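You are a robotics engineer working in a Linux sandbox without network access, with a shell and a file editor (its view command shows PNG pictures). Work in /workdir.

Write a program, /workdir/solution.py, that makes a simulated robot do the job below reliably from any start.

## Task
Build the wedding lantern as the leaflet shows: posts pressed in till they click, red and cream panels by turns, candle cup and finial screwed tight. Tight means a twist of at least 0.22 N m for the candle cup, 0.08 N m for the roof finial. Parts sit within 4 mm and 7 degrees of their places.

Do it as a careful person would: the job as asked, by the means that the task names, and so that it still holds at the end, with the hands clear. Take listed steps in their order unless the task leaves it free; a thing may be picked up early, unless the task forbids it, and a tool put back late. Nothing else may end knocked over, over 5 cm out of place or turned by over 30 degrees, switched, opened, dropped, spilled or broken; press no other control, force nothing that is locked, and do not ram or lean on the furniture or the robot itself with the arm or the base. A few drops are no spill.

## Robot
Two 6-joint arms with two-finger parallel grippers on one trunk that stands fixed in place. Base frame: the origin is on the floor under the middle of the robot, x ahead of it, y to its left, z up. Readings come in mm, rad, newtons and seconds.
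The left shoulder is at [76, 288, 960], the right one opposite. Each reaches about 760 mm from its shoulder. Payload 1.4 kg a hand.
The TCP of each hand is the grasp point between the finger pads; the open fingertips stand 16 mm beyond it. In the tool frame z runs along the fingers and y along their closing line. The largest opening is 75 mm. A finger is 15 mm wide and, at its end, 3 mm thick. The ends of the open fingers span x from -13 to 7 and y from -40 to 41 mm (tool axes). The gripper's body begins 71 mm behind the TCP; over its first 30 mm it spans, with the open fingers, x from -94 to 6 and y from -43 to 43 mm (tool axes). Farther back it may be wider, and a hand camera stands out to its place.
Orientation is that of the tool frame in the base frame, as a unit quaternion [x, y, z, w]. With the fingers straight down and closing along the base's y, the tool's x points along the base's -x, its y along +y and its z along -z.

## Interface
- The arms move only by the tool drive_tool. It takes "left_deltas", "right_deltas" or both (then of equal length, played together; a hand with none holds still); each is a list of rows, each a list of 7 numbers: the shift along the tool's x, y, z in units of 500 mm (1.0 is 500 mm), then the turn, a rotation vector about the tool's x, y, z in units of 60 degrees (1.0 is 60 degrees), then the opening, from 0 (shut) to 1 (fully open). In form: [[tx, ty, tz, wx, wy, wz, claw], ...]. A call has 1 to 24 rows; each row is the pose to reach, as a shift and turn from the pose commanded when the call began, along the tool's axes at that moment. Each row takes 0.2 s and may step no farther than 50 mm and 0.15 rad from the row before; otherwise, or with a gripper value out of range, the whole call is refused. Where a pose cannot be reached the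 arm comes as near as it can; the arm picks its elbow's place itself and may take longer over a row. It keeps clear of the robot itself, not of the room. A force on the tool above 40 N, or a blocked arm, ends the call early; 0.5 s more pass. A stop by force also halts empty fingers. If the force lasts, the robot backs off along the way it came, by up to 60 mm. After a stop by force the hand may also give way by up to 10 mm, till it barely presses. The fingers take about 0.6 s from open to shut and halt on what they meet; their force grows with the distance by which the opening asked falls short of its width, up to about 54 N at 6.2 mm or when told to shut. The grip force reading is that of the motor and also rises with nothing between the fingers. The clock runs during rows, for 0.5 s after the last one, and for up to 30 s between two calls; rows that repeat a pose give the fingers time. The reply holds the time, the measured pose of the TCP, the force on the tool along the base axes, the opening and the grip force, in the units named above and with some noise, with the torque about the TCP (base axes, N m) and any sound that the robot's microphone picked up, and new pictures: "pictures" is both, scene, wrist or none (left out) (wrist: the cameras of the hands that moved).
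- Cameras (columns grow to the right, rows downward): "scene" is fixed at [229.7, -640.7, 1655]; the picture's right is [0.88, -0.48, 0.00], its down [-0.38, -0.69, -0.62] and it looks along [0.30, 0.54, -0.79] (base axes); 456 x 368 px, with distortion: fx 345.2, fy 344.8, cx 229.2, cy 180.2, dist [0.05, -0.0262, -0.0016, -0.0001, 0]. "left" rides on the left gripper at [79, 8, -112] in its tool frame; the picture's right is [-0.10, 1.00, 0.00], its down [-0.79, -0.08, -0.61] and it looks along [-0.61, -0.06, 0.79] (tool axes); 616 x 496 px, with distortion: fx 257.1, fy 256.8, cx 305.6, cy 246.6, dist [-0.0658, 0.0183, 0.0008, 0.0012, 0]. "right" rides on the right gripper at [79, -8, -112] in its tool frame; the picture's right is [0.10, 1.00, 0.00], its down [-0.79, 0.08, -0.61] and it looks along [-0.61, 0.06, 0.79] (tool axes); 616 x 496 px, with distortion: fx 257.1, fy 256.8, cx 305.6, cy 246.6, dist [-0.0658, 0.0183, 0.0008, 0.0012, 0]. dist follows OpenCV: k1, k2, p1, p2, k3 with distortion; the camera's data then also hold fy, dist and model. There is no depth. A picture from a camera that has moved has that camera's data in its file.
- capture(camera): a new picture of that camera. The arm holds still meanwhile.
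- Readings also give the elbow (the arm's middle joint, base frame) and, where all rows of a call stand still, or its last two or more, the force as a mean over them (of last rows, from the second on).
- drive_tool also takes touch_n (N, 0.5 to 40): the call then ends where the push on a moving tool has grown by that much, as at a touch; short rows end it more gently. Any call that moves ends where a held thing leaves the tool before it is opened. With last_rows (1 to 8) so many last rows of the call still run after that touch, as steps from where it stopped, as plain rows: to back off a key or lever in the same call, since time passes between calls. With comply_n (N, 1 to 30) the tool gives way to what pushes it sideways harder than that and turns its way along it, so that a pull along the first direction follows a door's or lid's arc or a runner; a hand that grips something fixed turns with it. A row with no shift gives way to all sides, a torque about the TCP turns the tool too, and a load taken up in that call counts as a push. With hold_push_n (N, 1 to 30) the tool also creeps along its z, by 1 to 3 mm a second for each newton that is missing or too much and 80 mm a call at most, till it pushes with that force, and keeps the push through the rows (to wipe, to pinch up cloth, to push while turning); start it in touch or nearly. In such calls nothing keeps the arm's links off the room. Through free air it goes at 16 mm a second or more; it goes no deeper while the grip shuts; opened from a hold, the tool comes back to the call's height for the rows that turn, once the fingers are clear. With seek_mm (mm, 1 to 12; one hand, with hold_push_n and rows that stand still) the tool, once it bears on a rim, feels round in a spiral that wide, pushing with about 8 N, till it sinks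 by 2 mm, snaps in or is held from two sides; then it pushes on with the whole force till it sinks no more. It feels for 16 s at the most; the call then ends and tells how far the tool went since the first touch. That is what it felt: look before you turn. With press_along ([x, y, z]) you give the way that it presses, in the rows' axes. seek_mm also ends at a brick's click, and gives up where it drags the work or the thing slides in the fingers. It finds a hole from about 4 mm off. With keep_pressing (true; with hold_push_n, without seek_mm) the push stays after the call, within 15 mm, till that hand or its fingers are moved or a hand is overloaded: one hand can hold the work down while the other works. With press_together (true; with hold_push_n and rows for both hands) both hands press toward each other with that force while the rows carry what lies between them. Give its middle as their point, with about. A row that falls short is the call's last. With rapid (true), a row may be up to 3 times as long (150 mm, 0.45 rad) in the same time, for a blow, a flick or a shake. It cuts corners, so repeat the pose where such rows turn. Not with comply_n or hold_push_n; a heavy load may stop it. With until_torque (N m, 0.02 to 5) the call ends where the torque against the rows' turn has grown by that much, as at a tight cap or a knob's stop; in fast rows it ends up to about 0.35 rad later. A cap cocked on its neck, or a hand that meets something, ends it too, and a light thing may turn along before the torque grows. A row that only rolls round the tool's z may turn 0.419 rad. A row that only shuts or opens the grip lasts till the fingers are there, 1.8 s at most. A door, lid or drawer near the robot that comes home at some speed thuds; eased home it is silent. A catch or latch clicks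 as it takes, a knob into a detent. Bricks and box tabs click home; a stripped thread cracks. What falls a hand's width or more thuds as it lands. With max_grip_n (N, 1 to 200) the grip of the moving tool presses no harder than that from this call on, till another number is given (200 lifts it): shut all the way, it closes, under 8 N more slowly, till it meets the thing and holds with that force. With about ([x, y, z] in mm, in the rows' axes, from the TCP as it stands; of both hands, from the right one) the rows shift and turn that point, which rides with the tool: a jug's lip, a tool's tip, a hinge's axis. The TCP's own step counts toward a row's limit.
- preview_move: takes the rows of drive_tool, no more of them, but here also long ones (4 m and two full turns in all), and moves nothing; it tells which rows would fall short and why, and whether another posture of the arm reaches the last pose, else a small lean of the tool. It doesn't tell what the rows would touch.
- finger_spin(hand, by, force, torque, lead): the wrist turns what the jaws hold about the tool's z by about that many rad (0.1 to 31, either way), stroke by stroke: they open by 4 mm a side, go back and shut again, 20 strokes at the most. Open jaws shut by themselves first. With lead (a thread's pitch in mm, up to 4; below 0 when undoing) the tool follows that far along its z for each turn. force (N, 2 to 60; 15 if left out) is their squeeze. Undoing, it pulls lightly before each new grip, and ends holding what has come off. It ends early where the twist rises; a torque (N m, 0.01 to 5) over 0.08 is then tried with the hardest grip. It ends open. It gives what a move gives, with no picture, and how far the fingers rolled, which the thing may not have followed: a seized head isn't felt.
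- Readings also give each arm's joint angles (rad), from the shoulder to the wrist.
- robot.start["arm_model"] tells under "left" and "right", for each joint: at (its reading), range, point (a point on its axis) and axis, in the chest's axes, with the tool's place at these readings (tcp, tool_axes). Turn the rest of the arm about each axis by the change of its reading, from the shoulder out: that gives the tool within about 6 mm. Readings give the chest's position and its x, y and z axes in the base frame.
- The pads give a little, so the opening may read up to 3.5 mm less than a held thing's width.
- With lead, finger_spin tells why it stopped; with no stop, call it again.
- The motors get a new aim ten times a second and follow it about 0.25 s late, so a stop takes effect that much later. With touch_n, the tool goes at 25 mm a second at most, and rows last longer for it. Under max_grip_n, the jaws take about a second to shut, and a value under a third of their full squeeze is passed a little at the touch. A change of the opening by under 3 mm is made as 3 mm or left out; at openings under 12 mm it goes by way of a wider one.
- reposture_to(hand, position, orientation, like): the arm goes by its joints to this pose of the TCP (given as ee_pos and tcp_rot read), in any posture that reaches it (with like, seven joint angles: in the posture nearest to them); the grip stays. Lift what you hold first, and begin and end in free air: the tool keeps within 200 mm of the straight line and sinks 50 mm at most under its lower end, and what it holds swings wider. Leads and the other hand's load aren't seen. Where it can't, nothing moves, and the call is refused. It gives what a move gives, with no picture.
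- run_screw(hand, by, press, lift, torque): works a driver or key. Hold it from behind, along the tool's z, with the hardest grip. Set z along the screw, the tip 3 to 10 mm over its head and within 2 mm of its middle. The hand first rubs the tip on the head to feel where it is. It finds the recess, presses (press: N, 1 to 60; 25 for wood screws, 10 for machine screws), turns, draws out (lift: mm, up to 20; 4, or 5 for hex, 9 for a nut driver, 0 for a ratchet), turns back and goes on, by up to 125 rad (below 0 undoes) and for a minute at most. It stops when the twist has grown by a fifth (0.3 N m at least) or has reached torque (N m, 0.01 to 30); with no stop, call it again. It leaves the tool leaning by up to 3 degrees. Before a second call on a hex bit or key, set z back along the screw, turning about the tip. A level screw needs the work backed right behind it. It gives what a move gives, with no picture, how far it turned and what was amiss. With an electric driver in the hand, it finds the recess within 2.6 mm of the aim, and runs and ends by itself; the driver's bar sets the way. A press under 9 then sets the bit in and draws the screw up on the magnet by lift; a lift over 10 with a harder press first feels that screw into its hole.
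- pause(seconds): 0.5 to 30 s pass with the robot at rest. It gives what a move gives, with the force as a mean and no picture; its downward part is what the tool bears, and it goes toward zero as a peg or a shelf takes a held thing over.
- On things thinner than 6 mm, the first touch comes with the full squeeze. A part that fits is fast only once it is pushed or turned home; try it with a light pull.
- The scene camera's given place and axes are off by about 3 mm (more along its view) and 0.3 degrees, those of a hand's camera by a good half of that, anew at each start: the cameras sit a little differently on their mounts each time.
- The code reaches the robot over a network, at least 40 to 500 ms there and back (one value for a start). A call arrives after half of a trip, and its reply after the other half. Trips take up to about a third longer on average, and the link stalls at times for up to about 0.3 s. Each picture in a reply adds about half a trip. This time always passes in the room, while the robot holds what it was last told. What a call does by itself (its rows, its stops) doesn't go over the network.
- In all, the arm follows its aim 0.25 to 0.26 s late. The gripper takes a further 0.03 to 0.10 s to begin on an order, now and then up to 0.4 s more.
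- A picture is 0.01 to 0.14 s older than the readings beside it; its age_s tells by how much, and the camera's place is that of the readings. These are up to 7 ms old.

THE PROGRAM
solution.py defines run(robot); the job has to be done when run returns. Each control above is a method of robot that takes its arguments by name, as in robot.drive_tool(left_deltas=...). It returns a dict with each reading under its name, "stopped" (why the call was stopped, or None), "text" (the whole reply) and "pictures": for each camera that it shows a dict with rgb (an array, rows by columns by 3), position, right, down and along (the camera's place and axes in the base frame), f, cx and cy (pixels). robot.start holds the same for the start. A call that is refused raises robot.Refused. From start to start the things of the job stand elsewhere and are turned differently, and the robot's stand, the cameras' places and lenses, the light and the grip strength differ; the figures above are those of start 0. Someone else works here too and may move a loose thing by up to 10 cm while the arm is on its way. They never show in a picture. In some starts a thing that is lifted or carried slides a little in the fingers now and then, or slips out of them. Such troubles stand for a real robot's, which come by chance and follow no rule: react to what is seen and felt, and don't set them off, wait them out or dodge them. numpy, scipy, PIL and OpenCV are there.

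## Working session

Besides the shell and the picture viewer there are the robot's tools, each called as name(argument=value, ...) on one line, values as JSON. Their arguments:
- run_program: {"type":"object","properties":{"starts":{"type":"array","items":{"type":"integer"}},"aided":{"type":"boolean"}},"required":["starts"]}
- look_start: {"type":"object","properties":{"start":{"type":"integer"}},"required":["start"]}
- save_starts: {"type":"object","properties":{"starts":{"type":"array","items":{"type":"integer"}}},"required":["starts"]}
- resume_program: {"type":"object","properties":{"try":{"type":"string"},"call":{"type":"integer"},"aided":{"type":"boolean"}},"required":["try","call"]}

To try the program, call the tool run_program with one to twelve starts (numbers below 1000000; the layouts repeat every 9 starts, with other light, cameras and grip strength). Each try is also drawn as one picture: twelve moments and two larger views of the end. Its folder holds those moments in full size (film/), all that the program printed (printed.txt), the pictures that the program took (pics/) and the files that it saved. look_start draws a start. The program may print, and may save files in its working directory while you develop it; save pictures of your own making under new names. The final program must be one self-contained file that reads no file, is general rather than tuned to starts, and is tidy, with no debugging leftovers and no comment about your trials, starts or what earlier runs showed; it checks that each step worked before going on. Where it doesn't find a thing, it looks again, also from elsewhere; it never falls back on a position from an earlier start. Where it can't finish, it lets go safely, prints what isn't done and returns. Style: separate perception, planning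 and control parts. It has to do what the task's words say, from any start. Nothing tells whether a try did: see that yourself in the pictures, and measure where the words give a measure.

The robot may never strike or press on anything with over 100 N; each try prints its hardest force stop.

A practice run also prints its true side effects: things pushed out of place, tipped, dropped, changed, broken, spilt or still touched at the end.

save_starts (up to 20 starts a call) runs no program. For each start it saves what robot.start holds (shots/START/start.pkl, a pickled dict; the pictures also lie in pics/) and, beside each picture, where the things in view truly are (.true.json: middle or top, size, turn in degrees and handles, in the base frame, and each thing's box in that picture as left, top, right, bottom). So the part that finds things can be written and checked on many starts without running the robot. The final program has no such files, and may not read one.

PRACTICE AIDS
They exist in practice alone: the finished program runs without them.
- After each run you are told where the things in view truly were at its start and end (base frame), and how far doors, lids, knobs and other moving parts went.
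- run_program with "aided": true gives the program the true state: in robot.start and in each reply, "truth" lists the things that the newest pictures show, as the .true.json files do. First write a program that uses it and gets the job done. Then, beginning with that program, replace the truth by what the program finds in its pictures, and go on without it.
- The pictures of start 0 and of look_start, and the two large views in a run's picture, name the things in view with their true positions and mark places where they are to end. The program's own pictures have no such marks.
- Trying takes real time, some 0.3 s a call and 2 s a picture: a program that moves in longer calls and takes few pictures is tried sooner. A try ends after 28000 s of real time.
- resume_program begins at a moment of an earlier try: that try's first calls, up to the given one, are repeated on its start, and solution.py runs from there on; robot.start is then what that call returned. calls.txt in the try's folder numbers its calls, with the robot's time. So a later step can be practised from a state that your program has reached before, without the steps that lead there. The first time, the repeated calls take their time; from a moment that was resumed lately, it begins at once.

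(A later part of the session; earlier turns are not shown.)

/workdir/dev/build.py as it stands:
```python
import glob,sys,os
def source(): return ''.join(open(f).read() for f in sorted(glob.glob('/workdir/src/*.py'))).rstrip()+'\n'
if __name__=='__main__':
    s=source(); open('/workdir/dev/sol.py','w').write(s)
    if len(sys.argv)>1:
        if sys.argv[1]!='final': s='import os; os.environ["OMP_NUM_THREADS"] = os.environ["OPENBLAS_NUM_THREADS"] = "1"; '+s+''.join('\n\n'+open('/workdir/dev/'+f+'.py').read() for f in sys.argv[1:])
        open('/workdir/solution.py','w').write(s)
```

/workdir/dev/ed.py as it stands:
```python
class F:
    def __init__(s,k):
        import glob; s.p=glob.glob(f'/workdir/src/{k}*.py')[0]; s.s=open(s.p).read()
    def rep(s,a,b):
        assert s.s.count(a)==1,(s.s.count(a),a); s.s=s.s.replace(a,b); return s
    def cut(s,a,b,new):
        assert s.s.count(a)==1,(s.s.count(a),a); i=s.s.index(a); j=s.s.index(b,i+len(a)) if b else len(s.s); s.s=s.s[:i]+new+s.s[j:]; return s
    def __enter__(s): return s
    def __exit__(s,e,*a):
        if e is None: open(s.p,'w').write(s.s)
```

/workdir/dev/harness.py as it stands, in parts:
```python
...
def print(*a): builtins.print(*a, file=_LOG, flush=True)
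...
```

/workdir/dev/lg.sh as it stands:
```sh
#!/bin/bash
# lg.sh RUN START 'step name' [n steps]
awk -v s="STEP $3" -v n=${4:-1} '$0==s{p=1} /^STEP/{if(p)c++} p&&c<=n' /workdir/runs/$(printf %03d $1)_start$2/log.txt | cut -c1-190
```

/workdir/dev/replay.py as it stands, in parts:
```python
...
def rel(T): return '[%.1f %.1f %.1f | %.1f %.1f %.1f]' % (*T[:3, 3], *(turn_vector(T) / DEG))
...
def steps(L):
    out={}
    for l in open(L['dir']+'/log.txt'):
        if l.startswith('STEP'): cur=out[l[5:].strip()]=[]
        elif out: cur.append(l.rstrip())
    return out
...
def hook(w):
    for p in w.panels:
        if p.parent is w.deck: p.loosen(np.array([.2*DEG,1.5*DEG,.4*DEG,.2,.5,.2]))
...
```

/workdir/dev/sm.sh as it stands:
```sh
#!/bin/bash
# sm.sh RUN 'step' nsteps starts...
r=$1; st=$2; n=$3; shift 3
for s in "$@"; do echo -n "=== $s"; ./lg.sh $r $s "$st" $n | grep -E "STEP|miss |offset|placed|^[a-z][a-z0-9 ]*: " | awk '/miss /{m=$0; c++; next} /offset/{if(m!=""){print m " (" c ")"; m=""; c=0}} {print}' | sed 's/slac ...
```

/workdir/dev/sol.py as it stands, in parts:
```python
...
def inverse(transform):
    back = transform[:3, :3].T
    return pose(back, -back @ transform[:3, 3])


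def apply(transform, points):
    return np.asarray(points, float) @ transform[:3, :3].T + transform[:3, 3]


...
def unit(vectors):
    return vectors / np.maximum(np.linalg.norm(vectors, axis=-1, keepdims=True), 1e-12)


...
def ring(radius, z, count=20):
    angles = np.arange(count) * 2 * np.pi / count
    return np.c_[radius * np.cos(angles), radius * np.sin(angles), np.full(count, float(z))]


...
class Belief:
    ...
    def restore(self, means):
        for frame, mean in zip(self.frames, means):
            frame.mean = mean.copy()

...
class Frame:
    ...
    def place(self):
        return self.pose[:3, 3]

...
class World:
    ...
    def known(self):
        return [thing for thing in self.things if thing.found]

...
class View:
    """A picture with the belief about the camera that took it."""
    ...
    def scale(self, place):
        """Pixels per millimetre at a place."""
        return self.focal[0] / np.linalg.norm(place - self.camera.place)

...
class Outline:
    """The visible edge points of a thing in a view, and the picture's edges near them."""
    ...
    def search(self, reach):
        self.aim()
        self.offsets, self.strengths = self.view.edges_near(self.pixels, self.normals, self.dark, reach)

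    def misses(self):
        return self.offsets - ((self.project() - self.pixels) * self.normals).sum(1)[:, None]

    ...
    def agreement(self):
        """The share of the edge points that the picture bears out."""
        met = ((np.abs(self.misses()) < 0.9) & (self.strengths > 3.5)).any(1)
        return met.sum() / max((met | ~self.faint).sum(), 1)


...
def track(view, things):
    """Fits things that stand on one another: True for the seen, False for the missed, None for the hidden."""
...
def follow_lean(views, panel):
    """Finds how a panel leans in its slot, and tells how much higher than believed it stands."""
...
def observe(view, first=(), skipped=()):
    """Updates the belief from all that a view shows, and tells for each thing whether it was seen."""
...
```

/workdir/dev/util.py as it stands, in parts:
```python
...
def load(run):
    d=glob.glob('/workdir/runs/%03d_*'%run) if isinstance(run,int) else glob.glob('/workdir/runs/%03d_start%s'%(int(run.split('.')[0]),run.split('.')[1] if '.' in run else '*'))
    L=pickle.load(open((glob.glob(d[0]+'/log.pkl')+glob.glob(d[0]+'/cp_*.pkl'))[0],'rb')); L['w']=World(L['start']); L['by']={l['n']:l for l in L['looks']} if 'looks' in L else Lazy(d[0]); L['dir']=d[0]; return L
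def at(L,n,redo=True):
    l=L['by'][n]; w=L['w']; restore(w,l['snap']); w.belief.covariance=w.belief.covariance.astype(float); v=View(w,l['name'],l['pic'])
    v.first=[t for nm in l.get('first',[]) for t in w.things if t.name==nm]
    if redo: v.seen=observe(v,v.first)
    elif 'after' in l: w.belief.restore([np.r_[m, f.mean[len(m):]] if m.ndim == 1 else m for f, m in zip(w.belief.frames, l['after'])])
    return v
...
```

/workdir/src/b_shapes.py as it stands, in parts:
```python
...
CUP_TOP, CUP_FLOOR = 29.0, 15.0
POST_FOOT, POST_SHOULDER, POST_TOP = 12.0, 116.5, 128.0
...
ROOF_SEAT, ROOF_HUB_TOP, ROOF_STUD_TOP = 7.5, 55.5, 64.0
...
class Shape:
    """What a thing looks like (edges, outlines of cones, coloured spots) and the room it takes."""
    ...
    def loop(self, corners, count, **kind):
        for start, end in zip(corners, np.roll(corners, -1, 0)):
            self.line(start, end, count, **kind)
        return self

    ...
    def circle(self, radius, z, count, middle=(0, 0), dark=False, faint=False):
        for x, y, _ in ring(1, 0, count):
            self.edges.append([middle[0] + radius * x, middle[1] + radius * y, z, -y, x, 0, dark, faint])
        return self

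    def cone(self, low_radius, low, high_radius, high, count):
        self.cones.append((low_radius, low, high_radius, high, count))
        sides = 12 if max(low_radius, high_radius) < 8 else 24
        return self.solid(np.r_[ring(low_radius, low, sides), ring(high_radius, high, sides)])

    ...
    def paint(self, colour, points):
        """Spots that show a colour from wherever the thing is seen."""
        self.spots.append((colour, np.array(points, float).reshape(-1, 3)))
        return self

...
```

View /workdir/view/a.png

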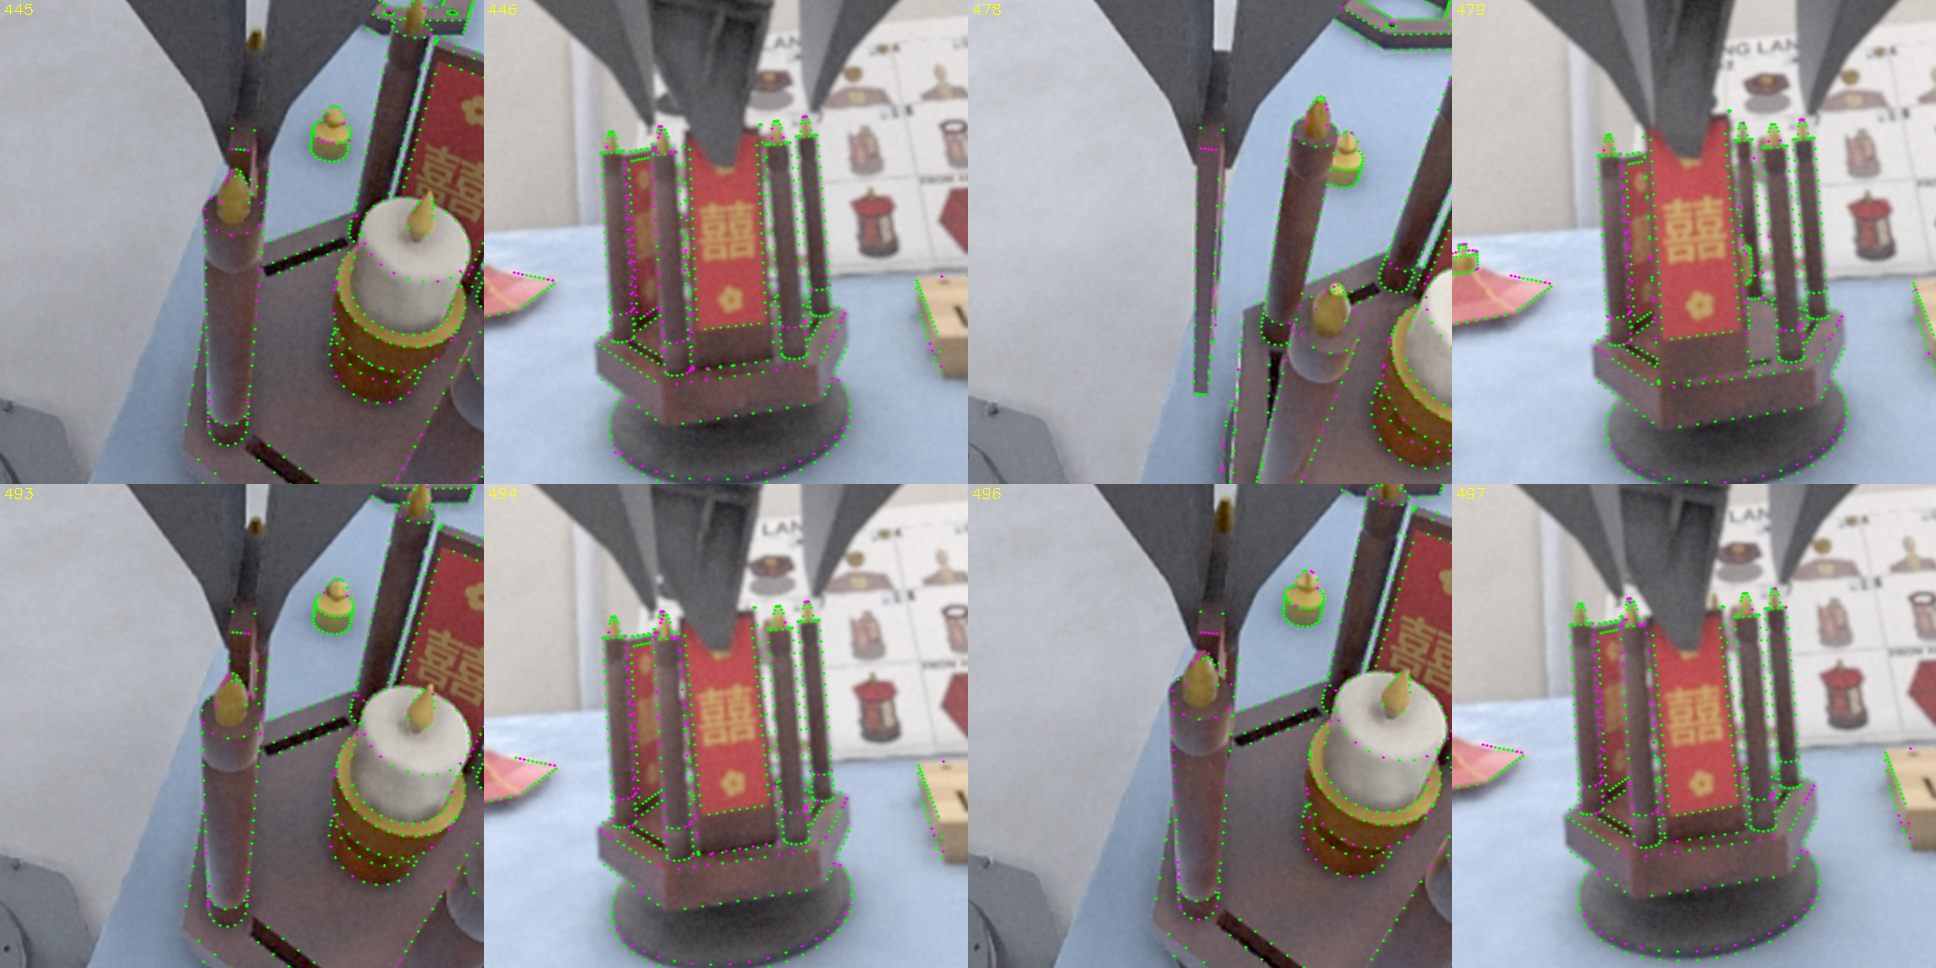

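```bash
cd /workdir/dev; cat > t14.py <<'EOF'
from util import *
import collections,sys
R=collections.defaultdict(list); N=collections.Counter(); M=collections.Counter()
for run in sys.argv[1:]:
  L=load(run)
  for n in list(L['by'])[::3]:
    v=at(L,n,False); w=v.world
    for t in w.known():
        if t in w.panels or t is w.rack or v.scale(apply(t.pose,t.shape.middle))<.95: continue
        o=Outline(v,t)
        if len(o)<25: continue
        o.search(3)
        if o.agreement()<.65: continue
        m=o.misses(); wt=(np.minimum(o.strengths/12,1)**2)/(1+(m/2.)**2)**2; b=wt.argmax(1); i=np.arange(len(o)); m=m[i,b]; s=o.strengths[i,b]
        for p,way,dk,J,mm,ss in zip(o.points,o.ways,o.dark,o.jacobian,m,s):
            r=np.hypot(*p[:2]); rad=unit(p*[1,1,0])
            if dk: continue
            if abs(way[2])<.1:
                rad=np.cross(way,Z); r=abs(rad@p); rad*=np.sign(rad@p); key=('ring',round(p[2],1),round(r,1))
            else: key=('side',round(p[2]),round(r,1))
            key=(t.name.rstrip(' 123456'),)+key; N[key]+=1
            if ss>6: R[key].append((J[3:]@rad,J[5],mm)); M[key]+=abs(mm)<.9
for k in sorted(R):
    A=np.array(R[k]); 
    if len(A)<30: continue
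    J=A[:,:2] if k[1]=='ring' else A[:,:1]; wt=np.ones(len(A))
    for _ in range(8): x=np.linalg.solve(J.T@(J*wt[:,None])+np.eye(J.shape[1])*.5,J.T@(A[:,2]*wt)); wt=1/(1+((A[:,2]-J@x)/.7)**2)
    print('%-10s %s z%6.1f r%5.1f'%k,'n%5d met %.2f'%(N[k],M[k]/N[k]),x)
EOF
OMP_NUM_THREADS=1 python3 t14.py 24.2 24.3 24.5
```

```text
candle     ring z   0.0 r 15.5 n  271 met 0.70 [-0.19  0.02]
candle     ring z  38.0 r 15.4 n 2808 met 0.74 [-0.25  0.23]
candle     side z   5.0 r 15.5 n   48 met 0.88 [-0.05]
candle     side z  11.0 r 15.5 n   48 met 0.92 [0.02]
candle     side z  16.0 r 15.5 n  235 met 0.96 [0.03]
candle     side z  22.0 r 15.4 n  238 met 0.95 [0.03]
candle     side z  27.0 r 15.4 n  220 met 0.94 [0.13]
candle     side z  33.0 r 15.4 n  220 met 0.94 [0.01]
candle     side z  42.0 r  2.8 n  259 met 0.80 [0.27]
candle     side z  48.0 r  3.0 n  260 met 0.94 [0.08]
candle     side z  50.0 r  2.2 n  246 met 0.85 [0.1]
candle     side z  53.0 r  1.3 n  260 met 0.88 [0.13]
candle cup ring z   0.0 r 11.7 n  853 met 0.54 [0.26 0.05]
candle cup ring z  12.0 r 18.7 n 1726 met 0.40 [-0.03 -0.98]
candle cup ring z  29.0 r 16.2 n 2228 met 0.95 [-0.06 -0.02]
candle cup ring z  29.0 r 20.0 n 2736 met 0.95 [-0.05 -0.01]
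candle cup side z   4.0 r 11.7 n   43 met 0.81 [0.28]
candle cup side z  14.0 r 19.2 n  222 met 0.62 [0.49]
candle cup side z  19.0 r 19.8 n  237 met 0.63 [0.06]
candle cup side z  22.0 r 19.9 n  234 met 0.52 [-0.25]
candle cup side z  24.0 r 19.9 n  233 met 0.76 [-0.29]
candle cup side z  27.0 r 20.0 n  233 met 0.94 [-0.11]
crown      ring z   0.0 r 39.8 n   62 met 0.92 [ 0.6  -0.06]
crown      ring z   0.0 r 64.1 n  235 met 0.86 [-0.13 -0.06]
crown      ring z  16.0 r 39.8 n  321 met 0.93 [0.2  0.04]
crown      ring z  16.0 r 64.1 n  518 met 0.88 [0.01 0.  ]
deck       ring z   0.0 r 64.1 n 1734 met 0.87 [0.02 0.35]
deck       ring z  18.0 r 16.2 n 1508 met 0.87 [-0.05 -0.03]
deck       ring z  18.0 r 64.1 n 5742 met 0.93 [-0.04 -0.01]
deck       ring z  33.0 r 16.2 n 1609 met 0.78 [-0.2   0.04]
deck       side z  22.0 r 16.2 n  250 met 0.87 [-0.12]
deck       side z  26.0 r 16.2 n  228 met 0.89 [-0.16]
deck       side z  29.0 r 16.2 n  170 met 0.56 [-0.38]
finial     ring z   0.0 r 12.0 n  249 met 0.87 [0.14 0.03]
finial     ring z  15.0 r 12.0 n  320 met 0.62 [0.2  0.08]
finial     side z   2.0 r 12.0 n   31 met 0.90 [0.02]
finial     side z  28.0 r  6.3 n   40 met 0.88 [0.12]
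finial     side z  32.0 r  3.9 n   40 met 0.28 [-0.96]
finial     side z  34.0 r  2.2 n   40 met 0.33 [-0.9]
foot       ring z   0.0 r 68.0 n  323 met 0.68 [-0.37 -0.18]
foot       ring z   4.0 r 68.0 n  375 met 0.79 [ 0.04 -0.12]
post       ring z   0.0 r  1.7 n   85 met 0.80 [0.55 0.57]
post       ring z  12.0 r  6.4 n 3398 met 0.78 [ 0.   -0.36]
post       ring z  27.0 r  6.4 n 3020 met 0.61 [0.05 0.41]
post       ring z 116.5 r  6.4 n 5276 met 0.74 [0.08 0.01]
post       ring z 128.0 r  1.0 n 3093 met 0.80 [ 0.08 -0.01]
post       side z   1.0 r  2.4 n   34 met 0.82 [0.26]
post       side z   3.0 r  3.1 n   34 met 0.91 [0.28]
post       side z  15.0 r  6.4 n  767 met 0.75 [-0.12]
post       side z  18.0 r  6.4 n  775 met 0.71 [-0.11]
post       side z  22.0 r  6.4 n  780 met 0.73 [-0.03]
post       side z  30.0 r  6.0 n  832 met 0.77 [0.27]
post       side z  36.0 r  6.1 n  117 met 0.85 [0.21]
post       side z  36.0 r  6.2 n  739 met 0.86 [0.19]
post       side z  41.0 r  6.3 n  881 met 0.90 [0.12]
post       side z  52.0 r  6.4 n  914 met 0.88 [0.03]
post       side z  59.0 r  6.4 n  931 met 0.89 [0.04]
post       side z  65.0 r  6.4 n  965 met 0.89 [0.05]
post       side z  72.0 r  6.4 n  974 met 0.89 [0.04]
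post       side z  78.0 r  6.4 n  972 met 0.91 [0.05]
post       side z  84.0 r  6.4 n  948 met 0.93 [0.07]
post       side z  91.0 r  6.4 n  949 met 0.92 [0.08]
post       side z  97.0 r  6.4 n  953 met 0.93 [0.08]
post       side z 104.0 r  6.4 n  959 met 0.87 [-0.15]
post       side z 110.0 r  6.4 n  968 met 0.90 [0.05]
post       side z 120.0 r  3.0 n 1058 met 0.52 [0.39]
post       side z 124.0 r  2.3 n 1046 met 0.75 [0.28]
post       side z 126.0 r  1.7 n 1041 met 0.80 [0.24]
roof       ring z  12.5 r 72.7 n  719 met 0.93 [0.03 0.06]
roof       ring z  40.0 r 13.0 n  173 met 0.72 [-0.37 -0.25]
roof       ring z  55.5 r 13.0 n  179 met 0.82 [-0.23 -0.11]
roof       ring z  64.0 r  3.3 n   60 met 0.72 [-0.4  -0.19]
roof       side z  43.0 r 13.0 n   31 met 0.84 [-0.12]
```

```bash
cd /workdir/dev; python3 - <<'EOF'
from ed import F
with F('b') as f:
  f.rep('.loop(ring(74, 0, 6), 8)\n','.loop(ring(74, 0.3, 6), 8)\n')
  f.rep('''.circle(18.7, 12, 32, faint=True)
    shape.cone(19.8, 17, 20, CUP_TOP, 4).cone(18.7, 12, 19.8, 17, 1).circle(11.7, 0, 20).cone(11.7, 0, 11.7, 12, 2)''','''.circle(19, 11, 32, faint=True)
    shape.cone(19.8, 17, 19.9, CUP_TOP, 4).cone(19, 11, 19.8, 17, 1).circle(12, 0, 20).cone(12, 0, 12, 11, 2)''')
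  f.rep('.circle(15.4, 38, 24).cone(15.5, 0, 15.4, 38, 6)','.circle(15.2, 38.2, 24).cone(15.5, 0, 15.5, 38, 6)')
  f.rep('.cone(7, 26, 5.6, 30, 1).cone(5.6, 30, 0.5, 35.5, 2)','.cone(7, 26, 5.4, 29.5, 1).cone(5.4, 29.5, 0.5, 34.6, 2)')
  f.cut('    shape = Shape(thin=X + Y)','    return shape.paint("dark wood", np.outer','''    shape = Shape(thin=X + Y).cone(2, 0, 3.9, 4, 2).cone(3.9, 4, 3.9, POST_FOOT, 3).circle(2, 0.2, 12)
    shape.cone(6.4, POST_FOOT, 6.4, 25, 3).cone(6.3, 25, 6.4, 46, 3).cone(6.45, 46, 6.45, POST_SHOULDER, 10)
    shape.circle(6.4, POST_FOOT - 0.3, 16).circle(6.4, 27.4, 12, faint=True).circle(6.45, POST_SHOULDER, 12)
    shape.cone(3.4, POST_SHOULDER, 3.4, 122.5, 1).cone(3.4, 122.5, 1.1, POST_TOP, 2).circle(1.1, POST_TOP, 6)
''')
  f.rep('ring(74, 0, 6), ring(46, 0, 6)','ring(74, 0, 6), ring(46.3, 0, 6)')
  f.rep('shape.circle(13, ROOF_HUB_TOP, 20).circle(13, 40, 20).cone(13, 40, 13, ROOF_HUB_TOP, 4)','shape.circle(12.8, ROOF_HUB_TOP, 20).circle(12.8, 40, 20).cone(12.8, 40, 12.8, ROOF_HUB_TOP, 4)')
  f.rep('shape.cone(3.3, ROOF_HUB_TOP, 3.3, ROOF_STUD_TOP, 2).circle(3.3, ROOF_STUD_TOP, 8)','shape.cone(3, ROOF_HUB_TOP, 3, ROOF_STUD_TOP, 2).circle(3, ROOF_STUD_TOP, 8)')
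EOF
python3 build.py; ./sm.sh 24 'the crown' 3 2 3 5; ./lg.sh 24 3 'the candle cup' | grep -vE "look|miss" | cut -c1-120 | tail -48
```

```text
=== 2
 the crown 
     !the crown isn't where it was miss 0.68 [-0.9 -0.5 0.3 | 0.5 0.3 0.1] (2) [0.4 0.8 3.8 | 0.9 0.2 0.2] [-1.4  0.8 -1.1] [1.0 -0.1 -0.0 | 0.3 0.1 0.0] [ 1.5 -0.4  1.7] 
 the roof miss 0.78 [-1.0 1.2 -1.5 | 0.4 0.5 -0.2] (2) [-0.6 0.7 4.1 | 0.2 0.1 -0.2] [ 2.  -1.9 -0.6] [-0.0 0.1 1.1 | 0.1 -0.0 -0.1] [ 2.9 -2.   1.4] 
 the finial miss 0.47 [0.1 -0.1 1.5 | 0.4 -0.7 40.1] (2) [-0.5 -0.9 8.4 | 1.0 -2.3 39.8] [-6.1 -3.7  7.3] 
     !the finial doesn't go in 
     !the roof isn't where it was 
     !the roof isn't where it was 
     !the roof isn't where it was 
     !the roof isn't where it was 

=== 3
 the crown 
     !the crown isn't where it was miss 0.43 [0.5 0.1 0.4 | 0.4 0.2 0.3] (3) [-0.7 0.2 5.6 | 0.4 -0.0 0.3] [ 1.7 -0.2 -1.1] [0.2 -0.9 -0.0 | 0.2 -0.3 0.1] [ 0.9 -0.7  0.9] 
 the roof miss 0.63 [-1.1 0.2 -0.6 | -0.0 0.2 -0.1] (4) [0.1 -2.0 5.2 | -0.5 0.0 -0.2] [ 0.6  0.2 -0.9] [0.9 -1.1 1.2 | -0.1 -0.1 -0.3] [ 4.1 -2.1  1.7] 
 the finial miss 0.37 [-0.2 -0.4 1.2 | -0.3 -0.6 50.0] (2) [-0.0 -0.3 7.6 | -0.1 -0.8 50.0] [2.9 0.8 9.1] 
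     !the finial doesn't go in 
     !the roof isn't where it was 
     !the roof isn't where it was 
     !the roof isn't where it was 
     !the roof isn't where it was 

=== 5
 the crown miss 0.48 [-0.8 -0.8 -0.8 | 0.1 0.6 59.8] (2) [0.2 -0.8 6.6 | 0.1 0.5 59.8] [-0.9 -0.2 -0.6] [1.6 0.2 -0.5 | -0.2 -0.3 59.9] [ 1.9 -4.7  0.5] 
 the roof miss 0.69 [-0.2 1.4 -2.6 | 0.3 0.5 -60.1] (3) [-0.6 0.6 3.9 | -0.1 0.2 -60.0] [ 1.   0.4 -0.5] [-0.4 -0.4 1.2 | -0.3 -0.1 -60.1] [-0.3  0.1  0.2] 
 the finial miss 0.31 [0.0 -0.2 -0.2 | -0.5 -0.6 69.9] (3) [-0.7 -0.9 8.4 | 0.3 -2.1 69.2] [-4.9 -1.9  4.2] 
     !the finial doesn't go in 
     !the roof isn't where it was 
     !the roof isn't where it was 
     !the roof isn't where it was 
     !the roof isn't where it was 

STEP the candle cup
     held [8.7 -0.1 26.9 | 66.1 -141.8 -14.9] 38.1
     offset [-0.0 -1.0 5.7 | -0.4 0.3 10.2] [-3.3 -0.8  4. ]
   stroke right 110 30
   height 5.10 [572.8 -95.7 770.1 | -0.0 0.1 -35.8]
   height 4.41 [573.1 -95.8 770.1 | -0.0 0.1 -35.8]
   height 3.69 [573.2 -96.0 770.1 | -0.0 0.1 -35.7]
   height 3.02 [573.3 -96.2 770.1 | 0.0 0.1 -35.7]
   height 2.29 [573.5 -96.3 770.1 | 0.0 0.1 -35.7]
   height 1.55 [573.4 -96.4 770.1 | 0.0 0.1 -35.7]
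   height 1.11 [573.3 -96.4 770.1 | 0.0 0.1 -35.8]
   height 0.67 [573.4 -96.3 770.1 | 0.0 0.1 -35.7]
      twist 0.03 [0.19, 0.04, 0.05] [8.1 0.6 1. ]
      twist 0.06 [0.03, 0.44, 0.1] [ 9.3  1.7 -0.7]
      twist 0.06 [0.02, -0.04, 0.06] [-6.1 -1.5 -1.2]
      twist 0.07 [0.0, -0.43, 0.03] [4.2 0.9 1. ]
      twist 0.10 [-0.01, -0.23, 0.12] [5.3 1.8 1.1]
      twist 0.10 [0.02, 0.33, 0.11] [ 8.   2.1 -0.7]
      twist 0.06 [0.08, 0.37, 0.08] [9.6 1.9 0.6]
      twist 0.04 [0.03, -0.19, 0.01] [3.6 1.5 2.1]
      twist 0.04 [-0.05, 0.15, 0.06] [4.7 2.1 1.3]
      twist 0.04 [0.15, -0.08, 0.04] [-3.3 -2.5  0. ]
      twist 0.07 [-0.09, 0.0, 0.06] [4.9 1.4 0.1]
      twist 0.08 [0.03, 0.01, 0.11] [-1.9 -1.5  0. ]
      twist 0.05 [-0.14, 0.05, 0.05] [-0.2 -2.2  0.2]
      twist 0.06 [-0.02, -0.21, 0.06] [-5.8 -3.   0.8]
      twist 0.07 [0.03, -0.22, 0.11] [-6.9 -3.6 -1.4]
      twist 0.03 [0.21, 0.21, 0.03] [7.1 2.5 0.6]
      twist 0.07 [0.11, 0.07, 0.07] [ 3.7 -1.   0.1]
      twist 0.04 [0.0, 0.15, 0.02] [-1.2 -1.8  0.3]
      twist 0.06 [0.03, 0.1, 0.1] [-3.8 -4.8  0.7]
      twist 0.09 [0.4, -0.31, 0.09] [-8.9 -6.7 -0.7]
      twist 0.17 [0.08, -0.16, 0.2] [-5.9 -4.7  0.1]
      twist 0.19 [0.28, -0.05, 0.25] [-2.  -3.3  0.6]
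   height 0.34 [573.2 -96.4 770.1 | 0.0 0.0 -35.9]
      twist 0.37 [-0.06, 0.72, 0.58] [8.5 0.6 3.2]
      twist 0.46 [0.02, 0.0, 0.55] [6.5 0.1 2.5]
== checkpoint s2 call 153 t 88.4 264.9
   cpu 6.6 21:38:15
```

```bash
cd /workdir/dev; cat > t15.py <<'EOF'
from replay import *
for s in sys.argv[2:]:
    L=load(sys.argv[1]+'.'+s); w=L['w']
    for name,lines in steps(L).items():
        if 'panel' not in name: continue
        t=[t for t in w.things if t.name==name][0]; pend=[]
        for l in lines:
            m=re.match(r'  look #(\d+)',l)
            if m: pend.append(int(m[1])); continue
            if l.split()[0]=='placed':
                restore(w,L['by'][pend[0]]['snap']); w.belief.covariance=w.belief.covariance.astype(float); hook(w)
                views=[View(w,L['by'][n]['name'],L['by'][n]['pic']) for n in pend]
                for v in views: observe(v,[w.deck],skipped=[t])
                m0=t.mean.copy(); h=follow_lean(views,t); r=[track(v,[t])[t] for v in views]
                tr=[x for x in L['by'][pend[0]]['truth'] if 'panel' in x['name'] and math.dist(x['centre'][:2],t.place[:2])<15]
                print(s,name,pend,'h %.1f'%h,r,[len(Outline(v,t)) for v in views],rel(inverse(m0)@t.mean),[(x['centre'][2],x['tilt']) for x in tr])
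            pend=[]
EOF
export OMP_NUM_THREADS=1 OPENBLAS_NUM_THREADS=1; python3 t15.py 24 9 1 2 3 > /tmp/a.txt & python3 t15.py 24 4 5 6 7 8; wait; cat /tmp/a.txt
```

```text
4 red panel 1 [423, 424] h 0.0 [None, True] [11, 87] [0.1 0.2 0.2 | -0.0 -0.2 0.6] [(833.0, 0)]
4 red panel 2 [503, 504] h -0.5 [True, True] [21, 105] [0.3 -0.1 0.0 | -0.0 -0.1 0.0] [(833.0, 0)]
4 red panel 3 [589, 590] h -0.5 [True, True] [20, 69] [0.0 -0.3 0.0 | -0.2 2.0 0.2] [(833.0, 2)]
4 cream panel 1 [648, 649] h 0.0 [True, True] [20, 94] [0.1 -0.1 0.2 | 0.1 -0.1 -0.2] [(833.0, 0)]
5 red panel 1 [450, 451] h 0.0 [None, True] [8, 67] [0.1 -0.7 0.0 | 0.0 0.1 0.6] [(833.0, 0)]
5 red panel 2 [504, 505] h 0.5 [True, True] [19, 105] [0.1 -0.3 0.1 | 0.0 -2.2 0.1] [(833.0, 2)]
5 red panel 3 [544, 545] h 0.0 [True, True] [20, 31] [0.0 -0.1 -0.1 | 0.0 -0.2 -0.4] [(833.0, 0)]
5 cream panel 1 [575] h 2.0 [None] [11] [0.0 0.0 0.0 | 0.0 0.5 -0.0] [(833.0, 0)]
5 cream panel 2 [618, 619] h 0.5 [True, True] [20, 105] [0.1 -0.2 0.1 | 0.0 0.1 -0.3] [(833.0, 0)]
5 cream panel 3 [657, 658] h -1.0 [True, True] [29, 49] [-0.0 -0.4 -0.0 | -0.0 3.4 0.3] [(833.0, 4)]
6 red panel 1 [428, 429] h 0.0 [None, True] [12, 85] [0.1 -0.3 0.3 | 0.0 -0.1 0.8] [(833.0, 0)]
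7 red panel 1 [429, 430] h 0.0 [None, True] [5, 84] [0.1 0.4 0.2 | -0.0 -0.2 0.3] [(833.0, 0)]
7 red panel 2 [464, 465] h 0.5 [True, True] [21, 105] [0.2 0.2 0.2 | 0.1 -0.1 -0.5] [(833.0, 0)]
7 red panel 3 [502, 503] h -1.0 [True, True] [19, 58] [0.1 -0.3 -0.0 | 0.1 0.1 -0.4] [(833.0, 0)]
7 cream panel 1 [537, 538] h 0.5 [True, True] [19, 105] [0.1 -0.1 0.1 | 0.0 0.0 -0.3] [(833.0, 0)]
7 cream panel 2 [568, 569] h 2.0 [False, True] [28, 26] [0.1 -0.2 0.0 | -0.0 3.5 -0.4] [(833.0, 4)]
8 red panel 1 [383, 384] h 0.5 [None, True] [5, 89] [0.1 0.1 0.1 | -0.1 -0.3 0.2] [(833.0, 0)]
8 red panel 2 [421, 422] h 0.0 [True, True] [20, 100] [0.3 -0.2 0.1 | 0.0 -0.8 0.2] [(833.0, 1)]
8 red panel 3 [459, 460] h -1.0 [True, True] [24, 56] [-0.0 -0.3 0.0 | -0.0 -3.4 -0.2] [(833.0, 4)]
8 cream panel 1 [509, 510] h -0.5 [True, True] [19, 105] [0.1 0.4 -0.0 | 0.1 -0.9 -0.1] [(833.0, 1)]
8 cream panel 2 [549, 550] h 0.5 [True, True] [20, 41] [0.1 -0.2 -0.1 | 0.1 0.1 -0.4] [(833.0, 0)]
9 red panel 1 [400] h 2.0 [None] [11] [0.0 0.0 0.0 | 0.0 1.5 0.0] []
9 red panel 2 [449, 450] h 0.0 [True, True] [20, 105] [0.1 -0.3 0.1 | 0.1 -0.3 -0.2] [(833.0, 0)]
9 red panel 3 [486, 487] h -1.0 [True, True] [20, 58] [0.0 -0.3 -0.1 | 0.1 0.0 -0.2] [(833.0, 0)]
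9 cream panel 1 [624, 625] h 1.0 [True, True] [17, 105] [0.0 0.1 0.2 | 0.2 0.2 -0.1] [(833.0, 0)]
9 cream panel 2 [659, 660] h 0.5 [True, True] [20, 30] [0.0 -0.2 -0.1 | 0.0 0.1 -0.2] [(833.0, 0)]
1 red panel 1 [488, 489] h 1.5 [None, True] [27, 86] [0.2 -0.1 0.1 | -0.1 4.4 -0.7] [(833.0, 4)]
1 red panel 2 [534, 535] h 0.5 [True, True] [20, 101] [0.2 -0.1 0.1 | 0.1 -0.2 0.0] [(833.0, 0)]
1 red panel 3 [573, 574] h -0.5 [True, True] [19, 73] [0.0 -0.2 0.0 | -0.1 -1.8 0.1] [(833.0, 2)]
1 cream panel 1 [608, 609] h 0.5 [True, True] [22, 94] [0.1 -0.0 0.2 | 0.1 -3.5 -0.0] [(833.0, 4)]
1 cream panel 2 [642, 643] h 0.0 [True, True] [20, 35] [0.0 -0.2 0.0 | 0.0 -0.0 -0.3] [(833.0, 0)]
1 cream panel 3 [689, 690] h 2.0 [None, True] [5, 48] [0.0 0.0 -0.1 | 0.0 0.1 0.2] [(833.0, 0)]
2 red panel 1 [502, 503] h 0.0 [None, True] [13, 75] [0.0 0.0 -0.0 | 0.1 -0.0 0.0] [(833.0, 0)]
2 red panel 2 [540, 541] h 0.5 [True, True] [19, 105] [0.2 -0.2 0.1 | 0.0 -0.0 -0.2] [(833.0, 0)]
2 red panel 3 [574, 575] h 0.0 [True, True] [20, 32] [0.1 -0.0 -0.1 | 0.0 0.1 -0.3] [(833.0, 0)]
2 cream panel 1 [619, 620] h 0.5 [None, True] [7, 87] [0.0 0.4 0.1 | 0.0 0.3 0.0] [(833.0, 0)]
2 cream panel 2 [663, 664] h 0.0 [True, True] [20, 101] [0.1 -0.0 0.1 | -0.1 -0.0 -0.2] [(833.0, 0)]
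2 cream panel 3 [705, 706] h -1.0 [True, True] [19, 53] [0.0 -0.3 -0.0 | -0.0 -0.0 -0.2] [(833.0, 0)]
3 red panel 1 [468, 469] h -0.5 [True, True] [14, 76] [-0.0 -0.8 -0.0 | -0.1 1.0 -0.0] [(833.0, 1)]
3 red panel 2 [504, 505] h 1.0 [True, True] [25, 105] [0.1 -0.1 0.2 | 0.1 -3.4 -0.0] [(833.0, 4)]
3 red panel 3 [541, 542] h 0.0 [True, True] [16, 33] [-0.0 -0.1 -0.1 | 0.0 1.3 0.0] [(833.0, 1)]
3 cream panel 1 [595] h 0.5 [None] [13] [0.0 0.0 0.0 | -0.0 0.5 0.0] [(833.0, 0)]
3 cream panel 2 [629, 630] h 0.0 [True, True] [20, 99] [0.1 -0.2 0.2 | -0.1 0.0 0.1] [(833.0, 0)]
3 cream panel 3 [668, 669] h 2.0 [True, True] [20, 54] [0.0 -0.2 -0.1 | 0.1 0.2 -0.1] [(833.0, 3)]
```

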